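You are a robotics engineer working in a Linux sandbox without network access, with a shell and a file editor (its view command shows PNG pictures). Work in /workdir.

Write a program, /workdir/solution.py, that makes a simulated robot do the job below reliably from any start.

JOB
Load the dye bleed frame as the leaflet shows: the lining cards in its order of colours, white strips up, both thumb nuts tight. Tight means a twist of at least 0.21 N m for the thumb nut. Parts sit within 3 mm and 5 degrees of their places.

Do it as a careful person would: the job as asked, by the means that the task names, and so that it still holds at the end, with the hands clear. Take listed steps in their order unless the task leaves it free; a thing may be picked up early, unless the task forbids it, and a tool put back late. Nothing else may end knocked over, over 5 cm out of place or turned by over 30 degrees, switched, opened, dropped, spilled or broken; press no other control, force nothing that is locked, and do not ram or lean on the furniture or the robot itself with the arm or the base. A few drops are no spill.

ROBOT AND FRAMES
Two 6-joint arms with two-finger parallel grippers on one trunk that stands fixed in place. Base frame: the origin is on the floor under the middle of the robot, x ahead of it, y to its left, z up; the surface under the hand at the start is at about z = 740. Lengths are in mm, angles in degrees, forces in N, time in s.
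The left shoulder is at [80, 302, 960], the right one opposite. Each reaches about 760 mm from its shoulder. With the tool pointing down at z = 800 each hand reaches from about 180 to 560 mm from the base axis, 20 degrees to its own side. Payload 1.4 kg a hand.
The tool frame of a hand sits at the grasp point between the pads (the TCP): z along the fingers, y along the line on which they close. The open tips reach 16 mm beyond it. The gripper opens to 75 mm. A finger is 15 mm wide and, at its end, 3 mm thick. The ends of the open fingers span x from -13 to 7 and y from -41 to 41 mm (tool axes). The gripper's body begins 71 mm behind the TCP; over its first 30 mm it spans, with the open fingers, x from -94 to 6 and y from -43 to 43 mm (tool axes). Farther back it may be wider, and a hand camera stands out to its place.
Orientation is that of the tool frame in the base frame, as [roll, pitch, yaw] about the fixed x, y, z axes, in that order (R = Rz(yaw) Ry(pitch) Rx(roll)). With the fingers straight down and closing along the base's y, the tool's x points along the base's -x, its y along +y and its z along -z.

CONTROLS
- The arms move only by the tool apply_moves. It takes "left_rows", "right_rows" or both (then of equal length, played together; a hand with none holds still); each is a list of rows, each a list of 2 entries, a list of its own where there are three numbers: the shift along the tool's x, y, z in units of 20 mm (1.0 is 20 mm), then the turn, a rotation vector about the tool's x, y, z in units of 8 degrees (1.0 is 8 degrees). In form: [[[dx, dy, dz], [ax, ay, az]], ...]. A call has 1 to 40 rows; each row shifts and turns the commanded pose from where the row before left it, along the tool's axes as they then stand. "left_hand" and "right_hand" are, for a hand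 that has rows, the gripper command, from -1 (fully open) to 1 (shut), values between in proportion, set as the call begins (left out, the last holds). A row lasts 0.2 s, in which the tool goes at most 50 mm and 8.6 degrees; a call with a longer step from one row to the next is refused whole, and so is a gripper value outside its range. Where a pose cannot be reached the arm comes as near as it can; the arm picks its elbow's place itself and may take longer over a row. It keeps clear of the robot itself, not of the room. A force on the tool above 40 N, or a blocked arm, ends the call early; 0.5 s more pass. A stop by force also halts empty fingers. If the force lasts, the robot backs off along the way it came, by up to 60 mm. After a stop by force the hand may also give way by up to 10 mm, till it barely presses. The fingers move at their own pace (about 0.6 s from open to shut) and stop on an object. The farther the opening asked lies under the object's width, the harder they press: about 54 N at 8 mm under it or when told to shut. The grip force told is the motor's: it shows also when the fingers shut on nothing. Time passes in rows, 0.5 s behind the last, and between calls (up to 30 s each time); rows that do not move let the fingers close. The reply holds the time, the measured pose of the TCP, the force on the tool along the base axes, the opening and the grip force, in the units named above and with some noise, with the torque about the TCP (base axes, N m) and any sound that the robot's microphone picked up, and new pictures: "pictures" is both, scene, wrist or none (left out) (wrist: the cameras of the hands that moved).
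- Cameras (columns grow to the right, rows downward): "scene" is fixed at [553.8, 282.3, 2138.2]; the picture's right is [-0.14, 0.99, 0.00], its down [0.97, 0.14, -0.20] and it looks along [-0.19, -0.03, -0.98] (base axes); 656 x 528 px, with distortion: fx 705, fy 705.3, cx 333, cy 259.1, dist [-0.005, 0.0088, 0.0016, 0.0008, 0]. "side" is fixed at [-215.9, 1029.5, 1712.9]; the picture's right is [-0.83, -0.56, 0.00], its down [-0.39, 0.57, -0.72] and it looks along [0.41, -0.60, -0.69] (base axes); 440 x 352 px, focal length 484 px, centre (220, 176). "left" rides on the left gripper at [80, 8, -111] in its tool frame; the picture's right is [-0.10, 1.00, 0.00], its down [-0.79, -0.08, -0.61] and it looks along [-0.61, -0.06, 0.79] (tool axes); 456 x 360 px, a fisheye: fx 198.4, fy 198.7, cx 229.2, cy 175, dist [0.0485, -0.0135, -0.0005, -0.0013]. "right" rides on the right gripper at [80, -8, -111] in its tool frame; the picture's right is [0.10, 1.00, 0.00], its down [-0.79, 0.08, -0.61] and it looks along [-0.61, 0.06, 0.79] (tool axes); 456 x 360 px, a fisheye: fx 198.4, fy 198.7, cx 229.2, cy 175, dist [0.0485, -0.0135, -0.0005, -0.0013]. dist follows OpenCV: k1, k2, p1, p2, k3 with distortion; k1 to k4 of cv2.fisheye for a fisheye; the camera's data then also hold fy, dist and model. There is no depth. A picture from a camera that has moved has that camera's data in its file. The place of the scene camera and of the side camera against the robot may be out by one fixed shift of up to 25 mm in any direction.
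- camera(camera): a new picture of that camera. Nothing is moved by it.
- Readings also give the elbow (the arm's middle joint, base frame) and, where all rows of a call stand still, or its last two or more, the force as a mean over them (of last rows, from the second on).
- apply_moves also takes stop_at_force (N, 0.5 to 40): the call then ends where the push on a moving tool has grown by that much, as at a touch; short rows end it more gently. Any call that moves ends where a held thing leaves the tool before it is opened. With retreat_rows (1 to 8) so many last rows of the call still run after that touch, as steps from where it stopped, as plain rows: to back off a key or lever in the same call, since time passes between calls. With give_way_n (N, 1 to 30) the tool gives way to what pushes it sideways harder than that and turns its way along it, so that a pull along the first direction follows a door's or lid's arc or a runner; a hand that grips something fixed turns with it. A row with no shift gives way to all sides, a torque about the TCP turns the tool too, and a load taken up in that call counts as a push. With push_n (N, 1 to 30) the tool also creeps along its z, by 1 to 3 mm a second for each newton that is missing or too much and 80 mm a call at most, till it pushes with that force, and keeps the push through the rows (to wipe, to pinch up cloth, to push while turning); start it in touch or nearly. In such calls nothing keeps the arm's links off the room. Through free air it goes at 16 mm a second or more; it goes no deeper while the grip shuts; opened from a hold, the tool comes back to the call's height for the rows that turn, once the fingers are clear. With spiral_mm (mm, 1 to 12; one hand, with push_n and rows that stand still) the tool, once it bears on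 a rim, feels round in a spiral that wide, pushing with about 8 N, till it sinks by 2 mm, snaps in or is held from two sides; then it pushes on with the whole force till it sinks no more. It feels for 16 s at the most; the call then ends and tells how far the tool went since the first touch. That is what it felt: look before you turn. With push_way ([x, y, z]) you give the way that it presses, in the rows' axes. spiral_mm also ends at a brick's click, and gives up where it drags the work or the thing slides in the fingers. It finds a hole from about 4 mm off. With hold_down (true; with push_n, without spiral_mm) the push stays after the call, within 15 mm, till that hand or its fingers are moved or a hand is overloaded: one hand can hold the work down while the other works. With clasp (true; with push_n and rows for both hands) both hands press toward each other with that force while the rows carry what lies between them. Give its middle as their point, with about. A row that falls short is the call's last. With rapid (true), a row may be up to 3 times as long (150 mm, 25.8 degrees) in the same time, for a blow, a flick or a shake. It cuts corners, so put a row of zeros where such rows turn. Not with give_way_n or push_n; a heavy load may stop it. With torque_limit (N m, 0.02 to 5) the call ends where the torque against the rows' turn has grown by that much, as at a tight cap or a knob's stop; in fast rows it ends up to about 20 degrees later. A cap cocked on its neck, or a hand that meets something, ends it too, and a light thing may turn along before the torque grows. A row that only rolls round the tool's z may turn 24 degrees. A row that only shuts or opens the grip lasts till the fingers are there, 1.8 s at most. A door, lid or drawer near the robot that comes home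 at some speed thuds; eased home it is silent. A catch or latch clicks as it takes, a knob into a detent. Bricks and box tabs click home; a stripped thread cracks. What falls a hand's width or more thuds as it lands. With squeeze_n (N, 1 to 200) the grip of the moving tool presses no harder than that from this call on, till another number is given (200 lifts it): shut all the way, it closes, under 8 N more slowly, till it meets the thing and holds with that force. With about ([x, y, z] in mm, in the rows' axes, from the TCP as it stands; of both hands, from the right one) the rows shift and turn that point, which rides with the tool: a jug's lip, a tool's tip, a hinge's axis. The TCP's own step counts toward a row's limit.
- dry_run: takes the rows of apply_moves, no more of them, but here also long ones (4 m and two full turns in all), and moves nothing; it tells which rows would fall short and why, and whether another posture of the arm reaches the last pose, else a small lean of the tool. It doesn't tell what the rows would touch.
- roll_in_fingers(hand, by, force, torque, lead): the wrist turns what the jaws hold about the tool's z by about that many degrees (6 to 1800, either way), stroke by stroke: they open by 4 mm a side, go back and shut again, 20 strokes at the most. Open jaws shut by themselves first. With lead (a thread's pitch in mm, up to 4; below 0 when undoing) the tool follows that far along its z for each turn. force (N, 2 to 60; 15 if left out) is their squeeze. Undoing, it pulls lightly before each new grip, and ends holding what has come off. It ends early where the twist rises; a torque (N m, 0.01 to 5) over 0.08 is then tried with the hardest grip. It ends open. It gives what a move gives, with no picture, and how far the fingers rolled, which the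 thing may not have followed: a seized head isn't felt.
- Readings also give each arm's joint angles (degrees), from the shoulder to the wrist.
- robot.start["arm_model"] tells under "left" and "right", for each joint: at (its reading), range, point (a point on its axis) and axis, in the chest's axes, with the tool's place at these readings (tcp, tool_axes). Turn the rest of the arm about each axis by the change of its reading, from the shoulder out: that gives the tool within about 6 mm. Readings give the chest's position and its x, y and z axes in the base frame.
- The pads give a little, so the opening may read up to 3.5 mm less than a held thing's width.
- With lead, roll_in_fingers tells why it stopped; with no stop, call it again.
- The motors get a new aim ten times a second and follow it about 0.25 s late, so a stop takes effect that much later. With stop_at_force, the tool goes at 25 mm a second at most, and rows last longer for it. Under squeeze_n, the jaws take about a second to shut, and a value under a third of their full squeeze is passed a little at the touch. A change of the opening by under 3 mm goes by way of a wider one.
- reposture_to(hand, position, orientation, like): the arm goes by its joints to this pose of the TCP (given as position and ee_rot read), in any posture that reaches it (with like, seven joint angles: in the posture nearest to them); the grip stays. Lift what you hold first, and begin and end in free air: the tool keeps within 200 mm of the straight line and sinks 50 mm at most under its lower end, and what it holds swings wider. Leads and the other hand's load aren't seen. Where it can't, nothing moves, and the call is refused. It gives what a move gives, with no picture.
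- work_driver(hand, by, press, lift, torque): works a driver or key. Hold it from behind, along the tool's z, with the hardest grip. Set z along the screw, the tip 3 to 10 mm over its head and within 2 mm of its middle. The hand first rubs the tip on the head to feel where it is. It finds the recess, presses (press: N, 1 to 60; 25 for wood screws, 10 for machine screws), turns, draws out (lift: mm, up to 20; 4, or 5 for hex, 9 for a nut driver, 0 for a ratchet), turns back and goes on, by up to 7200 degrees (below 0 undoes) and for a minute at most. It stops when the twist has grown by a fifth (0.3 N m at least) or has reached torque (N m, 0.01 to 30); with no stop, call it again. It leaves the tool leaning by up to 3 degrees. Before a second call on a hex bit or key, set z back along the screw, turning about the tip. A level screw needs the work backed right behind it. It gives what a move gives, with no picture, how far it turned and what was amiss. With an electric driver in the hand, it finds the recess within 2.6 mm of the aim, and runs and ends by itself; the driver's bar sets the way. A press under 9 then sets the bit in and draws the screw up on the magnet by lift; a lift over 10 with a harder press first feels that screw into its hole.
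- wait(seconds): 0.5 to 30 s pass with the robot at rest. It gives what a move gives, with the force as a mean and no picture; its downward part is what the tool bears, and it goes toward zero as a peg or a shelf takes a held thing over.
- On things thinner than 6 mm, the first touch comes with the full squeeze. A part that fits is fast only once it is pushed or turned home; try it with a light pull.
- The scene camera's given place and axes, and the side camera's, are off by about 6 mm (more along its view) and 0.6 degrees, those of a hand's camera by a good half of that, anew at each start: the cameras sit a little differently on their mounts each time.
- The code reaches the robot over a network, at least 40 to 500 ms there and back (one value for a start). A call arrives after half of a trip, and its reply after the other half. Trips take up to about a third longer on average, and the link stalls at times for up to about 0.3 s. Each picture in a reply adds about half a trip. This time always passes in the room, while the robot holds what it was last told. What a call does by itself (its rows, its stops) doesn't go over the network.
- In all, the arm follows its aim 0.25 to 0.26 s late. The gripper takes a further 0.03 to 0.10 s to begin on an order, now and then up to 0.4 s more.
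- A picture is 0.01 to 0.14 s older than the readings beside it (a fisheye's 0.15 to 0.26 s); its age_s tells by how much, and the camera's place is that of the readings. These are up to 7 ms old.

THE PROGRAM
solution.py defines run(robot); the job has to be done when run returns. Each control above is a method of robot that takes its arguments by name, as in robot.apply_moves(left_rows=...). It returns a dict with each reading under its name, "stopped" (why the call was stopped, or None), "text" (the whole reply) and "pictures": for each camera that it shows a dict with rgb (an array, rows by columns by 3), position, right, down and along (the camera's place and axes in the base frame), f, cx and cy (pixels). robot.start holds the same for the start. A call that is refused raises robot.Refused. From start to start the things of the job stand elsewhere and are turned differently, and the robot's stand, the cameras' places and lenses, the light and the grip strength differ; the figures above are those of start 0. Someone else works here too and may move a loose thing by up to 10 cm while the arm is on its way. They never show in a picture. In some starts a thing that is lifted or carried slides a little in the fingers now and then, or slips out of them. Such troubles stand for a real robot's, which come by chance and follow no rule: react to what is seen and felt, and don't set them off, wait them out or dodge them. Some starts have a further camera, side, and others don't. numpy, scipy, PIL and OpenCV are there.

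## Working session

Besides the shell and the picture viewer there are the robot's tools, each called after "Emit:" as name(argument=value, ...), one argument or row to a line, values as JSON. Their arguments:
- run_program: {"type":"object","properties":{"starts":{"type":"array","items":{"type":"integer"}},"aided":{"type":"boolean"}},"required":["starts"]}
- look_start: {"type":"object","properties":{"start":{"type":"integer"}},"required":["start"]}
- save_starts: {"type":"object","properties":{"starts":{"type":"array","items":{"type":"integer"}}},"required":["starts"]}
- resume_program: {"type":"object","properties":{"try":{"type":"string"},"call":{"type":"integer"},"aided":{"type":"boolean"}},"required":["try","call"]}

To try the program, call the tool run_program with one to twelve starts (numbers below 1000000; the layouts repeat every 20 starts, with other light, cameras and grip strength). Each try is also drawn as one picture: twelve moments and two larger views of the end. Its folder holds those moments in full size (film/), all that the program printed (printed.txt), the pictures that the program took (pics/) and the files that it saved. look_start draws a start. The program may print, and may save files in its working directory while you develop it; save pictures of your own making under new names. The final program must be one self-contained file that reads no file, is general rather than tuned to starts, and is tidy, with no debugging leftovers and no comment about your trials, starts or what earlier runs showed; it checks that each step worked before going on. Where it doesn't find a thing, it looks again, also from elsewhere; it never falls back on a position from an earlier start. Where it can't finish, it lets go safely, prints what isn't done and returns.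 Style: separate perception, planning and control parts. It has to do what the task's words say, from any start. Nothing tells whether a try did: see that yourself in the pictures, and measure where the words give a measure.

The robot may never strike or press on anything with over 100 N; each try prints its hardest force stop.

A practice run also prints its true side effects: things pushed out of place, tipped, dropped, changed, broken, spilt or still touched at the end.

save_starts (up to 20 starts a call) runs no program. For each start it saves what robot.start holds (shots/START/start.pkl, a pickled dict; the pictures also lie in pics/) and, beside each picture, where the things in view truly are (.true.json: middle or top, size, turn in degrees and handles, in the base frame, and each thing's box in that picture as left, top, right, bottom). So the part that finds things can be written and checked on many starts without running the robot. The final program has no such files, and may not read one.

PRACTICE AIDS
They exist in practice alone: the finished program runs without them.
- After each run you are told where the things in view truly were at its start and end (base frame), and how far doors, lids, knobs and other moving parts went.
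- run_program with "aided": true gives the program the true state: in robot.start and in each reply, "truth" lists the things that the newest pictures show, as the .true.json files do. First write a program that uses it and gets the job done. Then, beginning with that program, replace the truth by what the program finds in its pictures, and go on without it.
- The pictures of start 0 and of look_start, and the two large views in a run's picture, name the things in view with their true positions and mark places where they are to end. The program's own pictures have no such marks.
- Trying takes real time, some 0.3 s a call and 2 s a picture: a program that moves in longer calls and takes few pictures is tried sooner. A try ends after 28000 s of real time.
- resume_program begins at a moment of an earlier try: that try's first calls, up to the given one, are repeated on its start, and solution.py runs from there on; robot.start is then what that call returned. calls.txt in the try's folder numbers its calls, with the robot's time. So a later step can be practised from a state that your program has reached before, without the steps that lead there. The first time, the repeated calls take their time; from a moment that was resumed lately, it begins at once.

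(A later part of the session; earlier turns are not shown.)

Emit:
run_program(
  starts=[6000,6001,6002,6006,6010,6011,6013,6014,6015,6017,6018,6019],
)

```text
start 6000: the program ran to its end; ended at 1999 s after 1153 calls; force stops 0; side effects: none; picture: runs/032_start6000/film.png
truly, at the start (base frame, mm): frame base middle [488.0, 318.0, 783.0], turned -13.0 degrees; red lining card middle [415.0, -114.0, 753.0], turned -87.0 degrees; acrylic plate middle [337.0, 470.0, 755.0], turned -69.0 degrees; green lining card middle [309.0, -9.0, 753.0], turned -87.0 degrees; acrylic plate middle [298.0, 573.0, 755.0], turned -69.0 degrees; yellow lining card middle [409.0, -4.0, 753.0], turned -87.0 degrees; acrylic plate middle [431.0, 506.0, 755.0], turned -69.0 degrees; acrylic plate middle [524.0, 541.0, 755.0], turned -69.0 degrees; purple lining card middle [315.0, -119.0, 753.0], turned -87.0 degrees; guide pin middle [322.0, 250.0, 774.0], turned -94.0 degrees; guide pin middle [320.0, 206.0, 774.0], turned -94.0 degrees; guide pin middle [317.0, 162.0, 774.0], turned -94.0 degrees; acrylic plate middle [392.0, 609.0, 755.0], turned -69.0 degrees; guide pin middle [314.0, 118.0, 774.0], turned -94.0 degrees; brass washer middle [273.0, 217.0, 753.0], turned -94.0 degrees; brass washer middle [270.0, 157.0, 753.0], turned -94.0 degrees
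truly, at the end (base frame, mm): frame base middle [488.0, 318.0, 783.0], turned -14.0 degrees; red lining card middle [488.0, 318.0, 765.0], turned -14.0 degrees; acrylic plate middle [487.0, 317.0, 761.0], turned 167.0 degrees; green lining card middle [489.0, 319.0, 774.0], turned -13.0 degrees; acrylic plate middle [487.0, 319.0, 797.0], turned 167.0 degrees; yellow lining card middle [489.0, 319.0, 783.0], turned -13.0 degrees; acrylic plate middle [487.0, 319.0, 770.0], turned 166.0 degrees; acrylic plate middle [487.0, 318.0, 788.0], turned 167.0 degrees; purple lining card middle [487.0, 318.0, 792.0], turned -13.0 degrees; guide pin middle [453.0, 290.0, 774.0], turned 121.0 degrees; guide pin middle [470.0, 359.0, 774.0], turned -104.0 degrees; guide pin middle [506.0, 277.0, 774.0], turned 110.0 degrees; acrylic plate middle [487.0, 317.0, 779.0], turned 166.0 degrees; guide pin middle [522.0, 346.0, 774.0], turned 107.0 degrees; brass washer middle [446.0, 329.0, 809.0], turned -164.0 degrees; brass washer middle [530.0, 308.0, 809.0], turned 167.0 degrees
Trouble: the plate cannot be gripped.
Trouble: the thumb nut does not sit right.
Trouble: the thumb nut is not where it was.
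Trouble: the thumb nut is not where it was.
Trouble: no thumb nut is to be seen.
Trouble: no thumb nut is to be seen.
Trouble: no thumb nut is to be seen.
Trouble: no thumb nut is to be seen.
Trouble: no thumb nut is to be seen.

start 6001: the program ran to its end; ended at 2215 s after 1142 calls; force stops 0; side effects: none; picture: runs/032_start6001/film.png
truly, at the start (base frame, mm): frame base middle [560.0, 324.0, 783.0], turned 112.0 degrees; red lining card middle [505.0, -123.0, 753.0], turned -98.0 degrees; acrylic plate middle [398.0, 499.0, 755.0], turned -95.0 degrees; green lining card middle [421.0, 0.0, 753.0], turned -98.0 degrees; acrylic plate middle [407.0, 609.0, 755.0], turned -95.0 degrees; yellow lining card middle [520.0, -14.0, 753.0], turned -98.0 degrees; acrylic plate middle [498.0, 491.0, 755.0], turned -95.0 degrees; acrylic plate middle [598.0, 483.0, 755.0], turned -95.0 degrees; purple lining card middle [406.0, -109.0, 753.0], turned -98.0 degrees; guide pin middle [446.0, 326.0, 774.0], turned -102.0 degrees; guide pin middle [437.0, 283.0, 774.0], turned -102.0 degrees; guide pin middle [427.0, 240.0, 774.0], turned -102.0 degrees; acrylic plate middle [507.0, 601.0, 755.0], turned -95.0 degrees; guide pin middle [418.0, 198.0, 774.0], turned -102.0 degrees; brass washer middle [393.0, 301.0, 753.0], turned -102.0 degrees; brass washer middle [380.0, 243.0, 753.0], turned -102.0 degrees
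truly, at the end (base frame, mm): frame base middle [560.0, 324.0, 783.0], turned 111.0 degrees; red lining card middle [561.0, 324.0, 765.0], turned -69.0 degrees; acrylic plate middle [560.0, 325.0, 761.0], turned 111.0 degrees; green lining card middle [561.0, 324.0, 774.0], turned -69.0 degrees; acrylic plate middle [561.0, 324.0, 779.0], turned 112.0 degrees; yellow lining card middle [560.0, 324.0, 783.0], turned -69.0 degrees; acrylic plate middle [560.0, 324.0, 770.0], turned 111.0 degrees; acrylic plate middle [561.0, 324.0, 797.0], turned 111.0 degrees; purple lining card middle [560.0, 325.0, 792.0], turned -69.0 degrees; guide pin middle [602.0, 312.0, 774.0], turned -143.0 degrees; guide pin middle [537.0, 286.0, 774.0], turned -173.0 degrees; guide pin middle [518.0, 337.0, 774.0], turned -129.0 degrees; acrylic plate middle [560.0, 324.0, 788.0], turned 111.0 degrees; guide pin middle [582.0, 362.0, 774.0], turned -99.0 degrees; brass washer middle [575.0, 284.0, 809.0], turned -101.0 degrees; brass washer middle [544.0, 364.0, 809.0], turned -100.0 degrees
Trouble: the thumb nut is not where it was.
The frame is loaded and both thumb nuts are tight.

start 6002: the program ran to its end; ended at 1748 s after 1174 calls; force stops 0; side effects: none; picture: runs/032_start6002/film.png
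truly, at the start (base frame, mm): frame base middle [480.0, 274.0, 783.0], turned 40.0 degrees; red lining card middle [423.0, -126.0, 753.0], turned -86.0 degrees; acrylic plate middle [330.0, 432.0, 755.0], turned -87.0 degrees; green lining card middle [315.0, -23.0, 753.0], turned -86.0 degrees; acrylic plate middle [325.0, 542.0, 755.0], turned -87.0 degrees; yellow lining card middle [415.0, -17.0, 753.0], turned -86.0 degrees; acrylic plate middle [430.0, 437.0, 755.0], turned -87.0 degrees; acrylic plate middle [530.0, 442.0, 755.0], turned -87.0 degrees; purple lining card middle [323.0, -133.0, 753.0], turned -86.0 degrees; guide pin middle [339.0, 300.0, 774.0], turned -88.0 degrees; guide pin middle [341.0, 256.0, 774.0], turned -88.0 degrees; guide pin middle [342.0, 212.0, 774.0], turned -88.0 degrees; acrylic plate middle [425.0, 547.0, 755.0], turned -87.0 degrees; guide pin middle [344.0, 168.0, 774.0], turned -88.0 degrees; brass washer middle [293.0, 262.0, 753.0], turned -88.0 degrees; brass washer middle [295.0, 202.0, 753.0], turned -88.0 degrees
truly, at the end (base frame, mm): frame base middle [481.0, 275.0, 783.0], turned 39.0 degrees; red lining card middle [481.0, 274.0, 765.0], turned 40.0 degrees; acrylic plate middle [481.0, 274.0, 761.0], turned -141.0 degrees; green lining card middle [482.0, 273.0, 774.0], turned 40.0 degrees; acrylic plate middle [481.0, 273.0, 770.0], turned -140.0 degrees; yellow lining card middle [482.0, 273.0, 783.0], turned 40.0 degrees; acrylic plate middle [481.0, 274.0, 779.0], turned -140.0 degrees; acrylic plate middle [481.0, 274.0, 797.0], turned -140.0 degrees; purple lining card middle [481.0, 274.0, 792.0], turned 39.0 degrees; guide pin middle [479.0, 318.0, 774.0], turned -108.0 degrees; guide pin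 middle [524.0, 264.0, 774.0], turned 116.0 degrees; guide pin middle [437.0, 284.0, 774.0], turned -66.0 degrees; acrylic plate middle [481.0, 274.0, 788.0], turned -140.0 degrees; guide pin middle [482.0, 230.0, 774.0], turned -152.0 degrees; brass washer middle [514.0, 302.0, 809.0], turned 10.0 degrees; brass washer middle [447.0, 248.0, 809.0], turned -32.0 degrees
Trouble: the left arm was stopped: stopped in row 11 (left hand): the held thing left the tool; the commanded pose is now the measured one.
The frame is loaded and both thumb nuts are tight.

start 6006: the program ran to its end; ended at 1796 s after 1140 calls; force stops 0; side effects: none; picture: runs/032_start6006/film.png
truly, at the start (base frame, mm): frame base middle [534.0, 281.0, 783.0], turned -39.0 degrees; red lining card middle [535.0, -137.0, 753.0], turned -90.0 degrees; acrylic plate middle [346.0, 543.0, 755.0], turned -104.0 degrees; green lining card middle [435.0, -27.0, 753.0], turned -90.0 degrees; acrylic plate middle [372.0, 649.0, 755.0], turned -104.0 degrees; yellow lining card middle [535.0, -27.0, 753.0], turned -90.0 degrees; acrylic plate middle [443.0, 519.0, 755.0], turned -104.0 degrees; acrylic plate middle [540.0, 495.0, 755.0], turned -104.0 degrees; purple lining card middle [435.0, -137.0, 753.0], turned -90.0 degrees; guide pin middle [411.0, 286.0, 774.0], turned -92.0 degrees; guide pin middle [409.0, 242.0, 774.0], turned -92.0 degrees; guide pin middle [408.0, 198.0, 774.0], turned -92.0 degrees; acrylic plate middle [469.0, 625.0, 755.0], turned -104.0 degrees; guide pin middle [407.0, 154.0, 774.0], turned -92.0 degrees; brass washer middle [363.0, 251.0, 753.0], turned -92.0 degrees; brass washer middle [361.0, 191.0, 753.0], turned -92.0 degrees
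truly, at the end (base frame, mm): frame base middle [533.0, 280.0, 783.0], turned -39.0 degrees; red lining card middle [535.0, 281.0, 765.0], turned 141.0 degrees; acrylic plate middle [533.0, 280.0, 761.0], turned 141.0 degrees; green lining card middle [534.0, 281.0, 774.0], turned -39.0 degrees; acrylic plate middle [534.0, 280.0, 779.0], turned 141.0 degrees; yellow lining card middle [534.0, 282.0, 783.0], turned -38.0 degrees; acrylic plate middle [533.0, 280.0, 770.0], turned 142.0 degrees; acrylic plate middle [534.0, 280.0, 788.0], turned 141.0 degrees; purple lining card middle [533.0, 281.0, 792.0], turned -38.0 degrees; guide pin middle [490.0, 270.0, 774.0], turned 96.0 degrees; guide pin middle [534.0, 324.0, 774.0], turned -140.0 degrees; guide pin middle [532.0, 236.0, 774.0], turned 21.0 degrees; acrylic plate middle [533.0, 280.0, 796.0], turned 141.0 degrees; guide pin middle [576.0, 291.0, 774.0], turned -98.0 degrees; brass washer middle [500.0, 307.0, 809.0], turned -99.0 degrees; brass washer middle [567.0, 253.0, 809.0], turned -103.0 degrees
The frame is loaded and both thumb nuts are tight.

start 6010: the program ran to its end; ended at 1636 s after 1041 calls; force stops 0; side effects: none; picture: runs/032_start6010/film.png
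truly, at the start (base frame, mm): frame base middle [476.0, 226.0, 783.0], turned -42.0 degrees; red lining card middle [444.0, -92.0, 753.0], turned -88.0 degrees; acrylic plate middle [319.0, 523.0, 755.0], turned -94.0 degrees; green lining card middle [340.0, 14.0, 753.0], turned -88.0 degrees; acrylic plate middle [327.0, 633.0, 755.0], turned -94.0 degrees; yellow lining card middle [440.0, 18.0, 753.0], turned -88.0 degrees; acrylic plate middle [418.0, 516.0, 755.0], turned -94.0 degrees; acrylic plate middle [518.0, 509.0, 755.0], turned -94.0 degrees; purple lining card middle [344.0, -95.0, 753.0], turned -88.0 degrees; guide pin middle [316.0, 276.0, 774.0], turned -90.0 degrees; guide pin middle [316.0, 232.0, 774.0], turned -90.0 degrees; guide pin middle [316.0, 188.0, 774.0], turned -90.0 degrees; acrylic plate middle [426.0, 625.0, 755.0], turned -94.0 degrees; guide pin middle [316.0, 144.0, 774.0], turned -90.0 degrees; brass washer middle [269.0, 239.0, 753.0], turned -90.0 degrees; brass washer middle [269.0, 179.0, 753.0], turned -90.0 degrees
truly, at the end (base frame, mm): frame base middle [476.0, 226.0, 783.0], turned -43.0 degrees; red lining card middle [476.0, 227.0, 765.0], turned -42.0 degrees; acrylic plate middle [476.0, 227.0, 761.0], turned 138.0 degrees; green lining card middle [476.0, 227.0, 774.0], turned -42.0 degrees; acrylic plate middle [476.0, 226.0, 779.0], turned 138.0 degrees; yellow lining card middle [477.0, 229.0, 783.0], turned -42.0 degrees; acrylic plate middle [476.0, 226.0, 770.0], turned 138.0 degrees; acrylic plate middle [478.0, 227.0, 797.0], turned 137.0 degrees; purple lining card middle [477.0, 227.0, 792.0], turned -42.0 degrees; guide pin middle [433.0, 218.0, 774.0], turned 93.0 degrees; guide pin middle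 [480.0, 271.0, 774.0], turned -134.0 degrees; guide pin middle [472.0, 182.0, 774.0], turned -57.0 degrees; acrylic plate middle [477.0, 228.0, 788.0], turned 137.0 degrees; guide pin middle [520.0, 234.0, 774.0], turned 93.0 degrees; brass washer middle [444.0, 255.0, 809.0], turned -11.0 degrees; brass washer middle [507.0, 197.0, 809.0], turned -14.0 degrees
The frame is loaded and both thumb nuts are tight.

start 6011: the program ran to its end; ended at 1536 s after 946 calls; force stops 0; side effects: none; picture: runs/032_start6011/film.png
truly, at the start (base frame, mm): frame base middle [499.0, 271.0, 783.0], turned -57.0 degrees; red lining card middle [415.0, -101.0, 753.0], turned -74.0 degrees; acrylic plate middle [322.0, 468.0, 755.0], turned -95.0 degrees; green lining card middle [289.0, -22.0, 753.0], turned -74.0 degrees; acrylic plate middle [333.0, 578.0, 755.0], turned -95.0 degrees; yellow lining card middle [385.0, 5.0, 753.0], turned -74.0 degrees; acrylic plate middle [422.0, 459.0, 755.0], turned -95.0 degrees; acrylic plate middle [522.0, 449.0, 755.0], turned -95.0 degrees; purple lining card middle [319.0, -128.0, 753.0], turned -74.0 degrees; guide pin middle [342.0, 316.0, 774.0], turned -90.0 degrees; guide pin middle [342.0, 272.0, 774.0], turned -90.0 degrees; guide pin middle [342.0, 228.0, 774.0], turned -90.0 degrees; acrylic plate middle [433.0, 568.0, 755.0], turned -95.0 degrees; guide pin middle [342.0, 184.0, 774.0], turned -90.0 degrees; brass washer middle [295.0, 280.0, 753.0], turned -90.0 degrees; brass washer middle [295.0, 220.0, 753.0], turned -90.0 degrees
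truly, at the end (base frame, mm): frame base middle [499.0, 271.0, 783.0], turned -58.0 degrees; red lining card middle [499.0, 271.0, 765.0], turned -57.0 degrees; acrylic plate middle [498.0, 271.0, 761.0], turned 123.0 degrees; green lining card middle [499.0, 272.0, 774.0], turned -57.0 degrees; acrylic plate middle [499.0, 271.0, 770.0], turned 123.0 degrees; yellow lining card middle [499.0, 271.0, 783.0], turned -57.0 degrees; acrylic plate middle [498.0, 271.0, 779.0], turned 123.0 degrees; acrylic plate middle [499.0, 271.0, 797.0], turned 122.0 degrees; purple lining card middle [497.0, 271.0, 792.0], turned -57.0 degrees; guide pin middle [454.0, 275.0, 774.0], turned 89.0 degrees; guide pin middle [513.0, 313.0, 774.0], turned -148.0 degrees; guide pin middle [483.0, 229.0, 774.0], turned -1.0 degrees; acrylic plate middle [497.0, 270.0, 788.0], turned 123.0 degrees; guide pin middle [543.0, 267.0, 774.0], turned 63.0 degrees; brass washer middle [475.0, 307.0, 809.0], turned 2.0 degrees; brass washer middle [522.0, 235.0, 809.0], turned 3.0 degrees
Trouble: the washer is not where it was.
The frame is loaded and both thumb nuts are tight.

start 6013: the program ran to its end; ended at 1604 s after 831 calls; force stops 0; side effects: none; picture: runs/032_start6013/film.png
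truly, at the start (base frame, mm): frame base middle [523.0, 276.0, 783.0], turned -158.0 degrees; red lining card middle [459.0, -145.0, 753.0], turned -80.0 degrees; acrylic plate middle [354.0, 429.0, 755.0], turned -86.0 degrees; green lining card middle [341.0, -53.0, 753.0], turned -80.0 degrees; acrylic plate middle [347.0, 539.0, 755.0], turned -86.0 degrees; yellow lining card middle [440.0, -37.0, 753.0], turned -80.0 degrees; acrylic plate middle [453.0, 436.0, 755.0], turned -86.0 degrees; acrylic plate middle [553.0, 442.0, 755.0], turned -86.0 degrees; purple lining card middle [360.0, -162.0, 753.0], turned -80.0 degrees; guide pin middle [386.0, 238.0, 774.0], turned -94.0 degrees; guide pin middle [383.0, 194.0, 774.0], turned -94.0 degrees; guide pin middle [380.0, 150.0, 774.0], turned -94.0 degrees; acrylic plate middle [446.0, 545.0, 755.0], turned -86.0 degrees; guide pin middle [377.0, 107.0, 774.0], turned -94.0 degrees; brass washer middle [337.0, 205.0, 753.0], turned -94.0 degrees; brass washer middle [333.0, 146.0, 753.0], turned -94.0 degrees
truly, at the end (base frame, mm): frame base middle [523.0, 276.0, 783.0], turned -158.0 degrees; red lining card middle [524.0, 277.0, 765.0], turned 22.0 degrees; acrylic plate middle [523.0, 277.0, 761.0], turned -158.0 degrees; green lining card middle [525.0, 277.0, 774.0], turned 22.0 degrees; acrylic plate middle [523.0, 277.0, 770.0], turned -158.0 degrees; yellow lining card middle [524.0, 279.0, 783.0], turned 22.0 degrees; acrylic plate middle [454.0, 436.0, 755.0], turned -86.0 degrees; acrylic plate middle [524.0, 276.0, 787.0], turned -158.0 degrees; purple lining card middle [525.0, 276.0, 792.0], turned 22.0 degrees; guide pin middle [535.0, 319.0, 774.0], turned -53.0 degrees; guide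 pin middle [561.0, 254.0, 774.0], turned 101.0 degrees; guide pin middle [485.0, 299.0, 774.0], turned -68.0 degrees; acrylic plate middle [523.0, 278.0, 778.0], turned -158.0 degrees; guide pin middle [511.0, 233.0, 774.0], turned -35.0 degrees; brass washer middle [337.0, 205.0, 753.0], turned -94.0 degrees; brass washer middle [333.0, 146.0, 753.0], turned -94.0 degrees
Trouble: the right arm's looks do not agree.
Trouble: the plate is not where it was.
Trouble: the plate cannot be gripped.
Trouble: the right arm's looks do not agree.
Trouble: the plate is not where it was.
Trouble: the plate cannot be gripped.
Trouble: the fingers missed the plate.
Trouble: the plate cannot be gripped.
Trouble: the plate is not where it was.

start 6014: the program ran to its end; ended at 1235 s after 637 calls; force stops 0; side effects: none; picture: runs/032_start6014/film.png
truly, at the start (base frame, mm): frame base middle [452.0, 313.0, 783.0], turned 100.0 degrees; red lining card middle [417.0, -81.0, 753.0], turned -89.0 degrees; acrylic plate middle [289.0, 525.0, 755.0], turned -99.0 degrees; green lining card middle [314.0, 27.0, 753.0], turned -89.0 degrees; acrylic plate middle [306.0, 634.0, 755.0], turned -99.0 degrees; yellow lining card middle [414.0, 29.0, 753.0], turned -89.0 degrees; acrylic plate middle [388.0, 510.0, 755.0], turned -99.0 degrees; acrylic plate middle [487.0, 494.0, 755.0], turned -99.0 degrees; purple lining card middle [317.0, -83.0, 753.0], turned -89.0 degrees; guide pin middle [341.0, 315.0, 774.0], turned -89.0 degrees; guide pin middle [342.0, 271.0, 774.0], turned -89.0 degrees; guide pin middle [343.0, 227.0, 774.0], turned -89.0 degrees; acrylic plate middle [405.0, 618.0, 755.0], turned -99.0 degrees; guide pin middle [344.0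, 183.0, 774.0], turned -89.0 degrees; brass washer middle [295.0, 278.0, 753.0], turned -89.0 degrees; brass washer middle [296.0, 218.0, 753.0], turned -89.0 degrees
truly, at the end (base frame, mm): frame base middle [452.0, 313.0, 783.0], turned 100.0 degrees; red lining card middle [451.0, 313.0, 765.0], turned -80.0 degrees; acrylic plate middle [451.0, 313.0, 761.0], turned 101.0 degrees; green lining card middle [452.0, 314.0, 774.0], turned -80.0 degrees; acrylic plate middle [454.0, 314.0, 778.0], turned 100.0 degrees; yellow lining card middle [454.0, 315.0, 783.0], turned -80.0 degrees; acrylic plate middle [451.0, 313.0, 770.0], turned 100.0 degrees; acrylic plate middle [451.0, 313.0, 796.0], turned 100.0 degrees; purple lining card middle [451.0, 313.0, 792.0], turned -79.0 degrees; guide pin middle [412.0, 334.0, 774.0], turned 145.0 degrees; guide pin middle [483.0, 346.0, 774.0], turned 179.0 degrees; guide pin middle [422.0, 280.0, 774.0], turned -21.0 degrees; acrylic plate middle [455.0, 314.0, 787.0], turned 100.0 degrees; guide pin middle [492.0, 293.0, 774.0], turned -91.0 degrees; brass washer middle [295.0, 278.0, 753.0], turned -89.0 degrees; brass washer middle [296.0, 218.0, 753.0], turned -89.0 degrees
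Trouble: the left arm was stopped: stopped in row 11 (left hand): the held thing left the tool; the commanded pose is now the measured one.
Trouble: the top plate cannot be gripped.
Trouble: the top plate cannot be gripped.
Trouble: the top plate cannot be gripped.
Trouble: the top plate cannot be gripped.
Trouble: the top plate cannot be gripped.
Trouble: the top plate cannot be gripped.

start 6015: the program ran to its end; ended at 1735 s after 1156 calls; force stops 0; side effects: none; picture: runs/032_start6015/film.png
truly, at the start (base frame, mm): frame base middle [468.0, 295.0, 783.0], turned 166.0 degrees; red lining card middle [420.0, -75.0, 753.0], turned -86.0 degrees; acrylic plate middle [341.0, 485.0, 755.0], turned -85.0 degrees; green lining card middle [313.0, 28.0, 753.0], turned -86.0 degrees; acrylic plate middle [331.0, 594.0, 755.0], turned -85.0 degrees; yellow lining card middle [413.0, 35.0, 753.0], turned -86.0 degrees; acrylic plate middle [440.0, 493.0, 755.0], turned -85.0 degrees; acrylic plate middle [540.0, 502.0, 755.0], turned -85.0 degrees; purple lining card middle [321.0, -82.0, 753.0], turned -86.0 degrees; guide pin middle [318.0, 316.0, 774.0], turned -87.0 degrees; guide pin middle [320.0, 272.0, 774.0], turned -87.0 degrees; guide pin middle [322.0, 228.0, 774.0], turned -87.0 degrees; acrylic plate middle [431.0, 603.0, 755.0], turned -85.0 degrees; guide pin middle [324.0, 184.0, 774.0], turned -87.0 degrees; brass washer middle [273.0, 278.0, 753.0], turned -87.0 degrees; brass washer middle [275.0, 218.0, 753.0], turned -87.0 degrees
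truly, at the end (base frame, mm): frame base middle [469.0, 295.0, 783.0], turned 165.0 degrees; acrylic plate middle [468.0, 294.0, 761.0], turned 165.0 degrees; green lining card middle [470.0, 294.0, 774.0], turned -14.0 degrees; acrylic plate middle [468.0, 295.0, 770.0], turned 166.0 degrees; yellow lining card middle [469.0, 295.0, 783.0], turned -14.0 degrees; acrylic plate middle [469.0, 296.0, 779.0], turned 166.0 degrees; acrylic plate middle [469.0, 295.0, 797.0], turned 166.0 degrees; purple lining card middle [470.0, 296.0, 792.0], turned -14.0 degrees; guide pin middle [434.0, 268.0, 774.0], turned 120.0 degrees; guide pin middle [451.0, 336.0, 774.0], turned -120.0 degrees; guide pin middle [486.0, 254.0, 774.0], turned 109.0 degrees; acrylic plate middle [470.0, 296.0, 788.0], turned 166.0 degrees; guide pin middle [504.0, 323.0, 774.0], turned 30.0 degrees; brass washer middle [427.0, 306.0, 809.0], turned -164.0 degrees; brass washer middle [510.0, 285.0, 809.0], turned 166.0 degrees; pressure plate middle [468.0, 295.0, 803.0], turned -14.0 degrees
The frame is loaded and both thumb nuts are tight.

start 6017: the program ran to its end; ended at 1583 s after 1072 calls; force stops 0; side effects: none; picture: runs/032_start6017/film.png
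truly, at the start (base frame, mm): frame base middle [537.0, 244.0, 783.0], turned -33.0 degrees; red lining card middle [474.0, -82.0, 753.0], turned -81.0 degrees; acrylic plate middle [360.0, 532.0, 755.0], turned -98.0 degrees; green lining card middle [358.0, 11.0, 753.0], turned -81.0 degrees; acrylic plate middle [375.0, 641.0, 755.0], turned -98.0 degrees; yellow lining card middle [457.0, 26.0, 753.0], turned -81.0 degrees; acrylic plate middle [459.0, 519.0, 755.0], turned -98.0 degrees; acrylic plate middle [558.0, 506.0, 755.0], turned -98.0 degrees; purple lining card middle [375.0, -98.0, 753.0], turned -81.0 degrees; guide pin middle [393.0, 300.0, 774.0], turned -87.0 degrees; guide pin middle [395.0, 256.0, 774.0], turned -87.0 degrees; guide pin middle [398.0, 212.0, 774.0], turned -87.0 degrees; acrylic plate middle [474.0, 628.0, 755.0], turned -98.0 degrees; guide pin middle [400.0, 168.0, 774.0], turned -87.0 degrees; brass washer middle [348.0, 261.0, 753.0], turned -87.0 degrees; brass washer middle [351.0, 201.0, 753.0], turned -87.0 degrees
truly, at the end (base frame, mm): frame base middle [537.0, 244.0, 783.0], turned -33.0 degrees; red lining card middle [536.0, 244.0, 765.0], turned -33.0 degrees; acrylic plate middle [537.0, 242.0, 761.0], turned 147.0 degrees; green lining card middle [538.0, 243.0, 774.0], turned -33.0 degrees; acrylic plate middle [536.0, 243.0, 779.0], turned 147.0 degrees; yellow lining card middle [536.0, 244.0, 783.0], turned -33.0 degrees; acrylic plate middle [536.0, 243.0, 770.0], turned 145.0 degrees; acrylic plate middle [537.0, 244.0, 797.0], turned 147.0 degrees; purple lining card middle [537.0, 244.0, 792.0], turned -33.0 degrees; guide pin middle [495.0, 229.0, 774.0], turned 102.0 degrees; guide pin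 middle [533.0, 288.0, 774.0], turned -123.0 degrees; guide pin middle [540.0, 199.0, 774.0], turned 25.0 degrees; acrylic plate middle [536.0, 243.0, 788.0], turned 147.0 degrees; guide pin middle [579.0, 258.0, 774.0], turned -78.0 degrees; brass washer middle [501.0, 267.0, 809.0], turned -95.0 degrees; brass washer middle [573.0, 220.0, 809.0], turned -92.0 degrees
The frame is loaded and both thumb nuts are tight.

start 6018: the program ran to its end; ended at 1868 s after 931 calls; force stops 0; side effects: none; picture: runs/032_start6018/film.png
truly, at the start (base frame, mm): frame base middle [469.0, -211.0, 783.0], turned -97.0 degrees; red lining card middle [441.0, -621.0, 753.0], turned -80.0 degrees; acrylic plate middle [299.0, -36.0, 755.0], turned -88.0 degrees; green lining card middle [323.0, -530.0, 753.0], turned -80.0 degrees; acrylic plate middle [295.0, 74.0, 755.0], turned -88.0 degrees; yellow lining card middle [422.0, -513.0, 753.0], turned -80.0 degrees; acrylic plate middle [399.0, -33.0, 755.0], turned -88.0 degrees; acrylic plate middle [498.0, -30.0, 755.0], turned -88.0 degrees; purple lining card middle [342.0, -638.0, 753.0], turned -80.0 degrees; guide pin middle [325.0, -225.0, 774.0], turned -95.0 degrees; guide pin middle [321.0, -269.0, 774.0], turned -95.0 degrees; guide pin middle [317.0, -313.0, 774.0], turned -95.0 degrees; acrylic plate middle [395.0, 77.0, 755.0], turned -88.0 degrees; guide pin middle [314.0, -357.0, 774.0], turned -95.0 degrees; brass washer middle [275.0, -257.0, 753.0], turned -95.0 degrees; brass washer middle [270.0, -317.0, 753.0], turned -95.0 degrees
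truly, at the end (base frame, mm): frame base middle [469.0, -210.0, 783.0], turned -97.0 degrees; red lining card middle [471.0, -210.0, 765.0], turned 83.0 degrees; acrylic plate middle [470.0, -210.0, 761.0], turned -97.0 degrees; green lining card middle [469.0, -210.0, 774.0], turned 83.0 degrees; acrylic plate middle [471.0, -210.0, 779.0], turned -97.0 degrees; yellow lining card middle [470.0, -210.0, 783.0], turned 83.0 degrees; acrylic plate middle [469.0, -210.0, 770.0], turned -97.0 degrees; acrylic plate middle [469.0, -210.0, 797.0], turned -97.0 degrees; purple lining card middle [470.0, -210.0, 792.0], turned 83.0 degrees; guide pin middle [501.0, -242.0, 774.0], turned -86.0 degrees; guide pin middle [431.0, -233.0, 774.0], turned 38.0 degrees; guide pin middle [438.0, -179.0, 774.0], turned 5.0 degrees; acrylic plate middle [470.0, -210.0, 788.0], turned -97.0 degrees; guide pin middle [508.0, -189.0, 774.0], turned -109.0 degrees; brass washer middle [463.0, -253.0, 809.0], turned -9.0 degrees; brass washer middle [475.0, -168.0, 809.0], turned 23.0 degrees
The frame is loaded and both thumb nuts are tight.

start 6019: the program ran to its end; ended at 1898 s after 1156 calls; force stops 0; side effects: none; picture: runs/032_start6019/film.png
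truly, at the start (base frame, mm): frame base middle [565.0, 279.0, 783.0], turned 153.0 degrees; red lining card middle [529.0, -165.0, 753.0], turned -86.0 degrees; acrylic plate middle [408.0, 429.0, 755.0], turned -91.0 degrees; green lining card middle [422.0, -62.0, 753.0], turned -86.0 degrees; acrylic plate middle [409.0, 539.0, 755.0], turned -91.0 degrees; yellow lining card middle [522.0, -55.0, 753.0], turned -86.0 degrees; acrylic plate middle [508.0, 428.0, 755.0], turned -91.0 degrees; acrylic plate middle [608.0, 427.0, 755.0], turned -91.0 degrees; purple lining card middle [429.0, -172.0, 753.0], turned -86.0 degrees; guide pin middle [404.0, 302.0, 774.0], turned -90.0 degrees; guide pin middle [405.0, 258.0, 774.0], turned -90.0 degrees; guide pin middle [405.0, 214.0, 774.0], turned -90.0 degrees; acrylic plate middle [509.0, 538.0, 755.0], turned -91.0 degrees; guide pin middle [405.0, 170.0, 774.0], turned -90.0 degrees; brass washer middle [358.0, 265.0, 753.0], turned -90.0 degrees; brass washer middle [358.0, 205.0, 753.0], turned -90.0 degrees
truly, at the end (base frame, mm): frame base middle [565.0, 279.0, 783.0], turned 153.0 degrees; red lining card middle [564.0, 279.0, 765.0], turned -27.0 degrees; acrylic plate middle [564.0, 278.0, 761.0], turned 153.0 degrees; green lining card middle [564.0, 278.0, 774.0], turned -27.0 degrees; acrylic plate middle [564.0, 279.0, 770.0], turned 153.0 degrees; yellow lining card middle [563.0, 277.0, 783.0], turned -27.0 degrees; acrylic plate middle [564.0, 277.0, 779.0], turned 153.0 degrees; acrylic plate middle [565.0, 280.0, 797.0], turned 153.0 degrees; guide pin middle [525.0, 259.0, 774.0], turned 97.0 degrees; guide pin middle [556.0, 323.0, 774.0], turned -57.0 degrees; guide pin middle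 [573.0, 235.0, 774.0], turned 30.0 degrees; acrylic plate middle [564.0, 279.0, 788.0], turned 154.0 degrees; guide pin middle [605.0, 298.0, 774.0], turned -87.0 degrees; brass washer middle [526.0, 299.0, 809.0], turned -88.0 degrees; brass washer middle [603.0, 259.0, 809.0], turned -85.0 degrees; pressure plate middle [565.0, 279.0, 803.0], turned -27.0 degrees
The frame is loaded and both thumb nuts are tight.
```

```bash
cd /workdir; ls; ls runs | tail -15; wc -l src/*; grep -n "FILL\|CAUGHT\|NOT DOWN\|NOT FILLED\|SLID\|TROUBLE\|FORCE\|TEXT\|PUT\|DRAW\|RETRIEVE\|LIFT\|TIGHTEN\|twist\|let go" runs/032_start6000/out.txt | tail -60 | cut -c1-220
```

```text
dev
mk.sh
out.txt
pics
runs
shots
solution.py
src
start0
tmp
029_start5019
030_start5019
031_start5001
032_start6000
032_start6001
032_start6002
032_start6006
032_start6010
032_start6011
032_start6013
032_start6014
032_start6015
032_start6017
032_start6018
032_start6019
    83 src/10_geometry.py
    77 src/20_arm_model.py
   156 src/30_solids.py
    69 src/35_kit.py
   230 src/40_edges.py
   116 src/42_spotting.py
    85 src/45_calibration.py
   452 src/47_world.py
   398 src/50_planning.py
   195 src/60_control.py
   173 src/65_insertion.py
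   438 src/70_job.py
  2472 total
712:1151.4 #722    twist left 4.0 turned 200 False 0.05 0.09
716:1176.7 #738    twist left 3.5 turned 200 False 0.06 0.05 0.07 0.06 0.03 0.06 0.09 0.06 0.04 0.04
720:1204.7 #757    twist left 3.0 turned 200 False 0.04 0.05 0.05 0.04 0.03 0.06 0.13 0.11 0.17 0.18 0.17 0.16 0.30
724:1225.6 #772    twist left 2.9 turned 38 True 0.40 0.36 0.39 0.41 0.42 0.40 0.45 0.51
728:1237.1 #781    twist left 2.8 turned 8 True 0.37 0.43 0.50
729:1238.6 #782 === FILL 17 thumb nut
764:1284.2 #817   CAUGHT 86.0 thumb nut
793:1316.1 #846   CAUGHT 86.0 thumb nut
818:1341.2 #869   let go at [ -46.36   -0.58   82.04   -0.47    0.36 -179.77] [-1.   0.4  0.8]
821:1344.5 #872   NOT FILLED
824:1348.3 #875   NOT FILLED
827:1352.1 #877   NOT FILLED
830:1358.2 #879   NOT FILLED
831:1358.2 #879 !!! TROUBLE the thumb nut does not sit right
833:1363.8 #882 === FILL 17 thumb nut
836:1371.3 #885   NOT FILLED
839:1375.3 #887   NOT FILLED
842:1381.3 #889   NOT FILLED
846:1389.8 #892 !!! TROUBLE the thumb nut is not where it was
848:1398.0 #896 === FILL 17 thumb nut
851:1406.0 #899   NOT FILLED
854:1409.8 #901   NOT FILLED
857:1416.0 #903   NOT FILLED
861:1421.5 #906 !!! TROUBLE the thumb nut is not where it was
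863:1429.8 #910 === FILL 17 thumb nut
866:1437.5 #913   NOT FILLED
869:1441.4 #915   NOT FILLED
872:1447.5 #917   NOT FILLED
873:1447.5 #917 RETRIEVE
893:1519.3 #948 !!! TROUBLE no thumb nut is to be seen
895:1525.0 #951 === FILL 17 thumb nut
898:1532.8 #954   NOT FILLED
901:1536.6 #956   NOT FILLED
904:1542.6 #958   NOT FILLED
905:1542.6 #958 RETRIEVE
925:1615.2 #989 !!! TROUBLE no thumb nut is to be seen
927:1621.3 #992 === FILL 17 thumb nut
930:1629.0 #995   NOT FILLED
933:1632.9 #997   NOT FILLED
936:1638.9 #999   NOT FILLED
937:1638.9 #999 RETRIEVE
957:1711.7 #1030 !!! TROUBLE no thumb nut is to be seen
959:1717.4 #1033 === FILL 17 thumb nut
962:1725.2 #1036   NOT FILLED
965:1729.1 #1038   NOT FILLED
968:1735.1 #1040   NOT FILLED
969:1735.1 #1040 RETRIEVE
989:1807.6 #1071 !!! TROUBLE no thumb nut is to be seen
991:1813.5 #1074 === FILL 17 thumb nut
994:1821.2 #1077   NOT FILLED
997:1825.2 #1079   NOT FILLED
1000:1831.2 #1081   NOT FILLED
1001:1831.2 #1081 RETRIEVE
1021:1903.7 #1112 !!! TROUBLE no thumb nut is to be seen
1023:1909.5 #1115 === FILL 17 thumb nut
1026:1917.1 #1118   NOT FILLED
1029:1921.1 #1120   NOT FILLED
1032:1927.2 #1122   NOT FILLED
1033:1927.2 #1122 RETRIEVE
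1053:1999.2 #1153 !!! TROUBLE no thumb nut is to be seen
```

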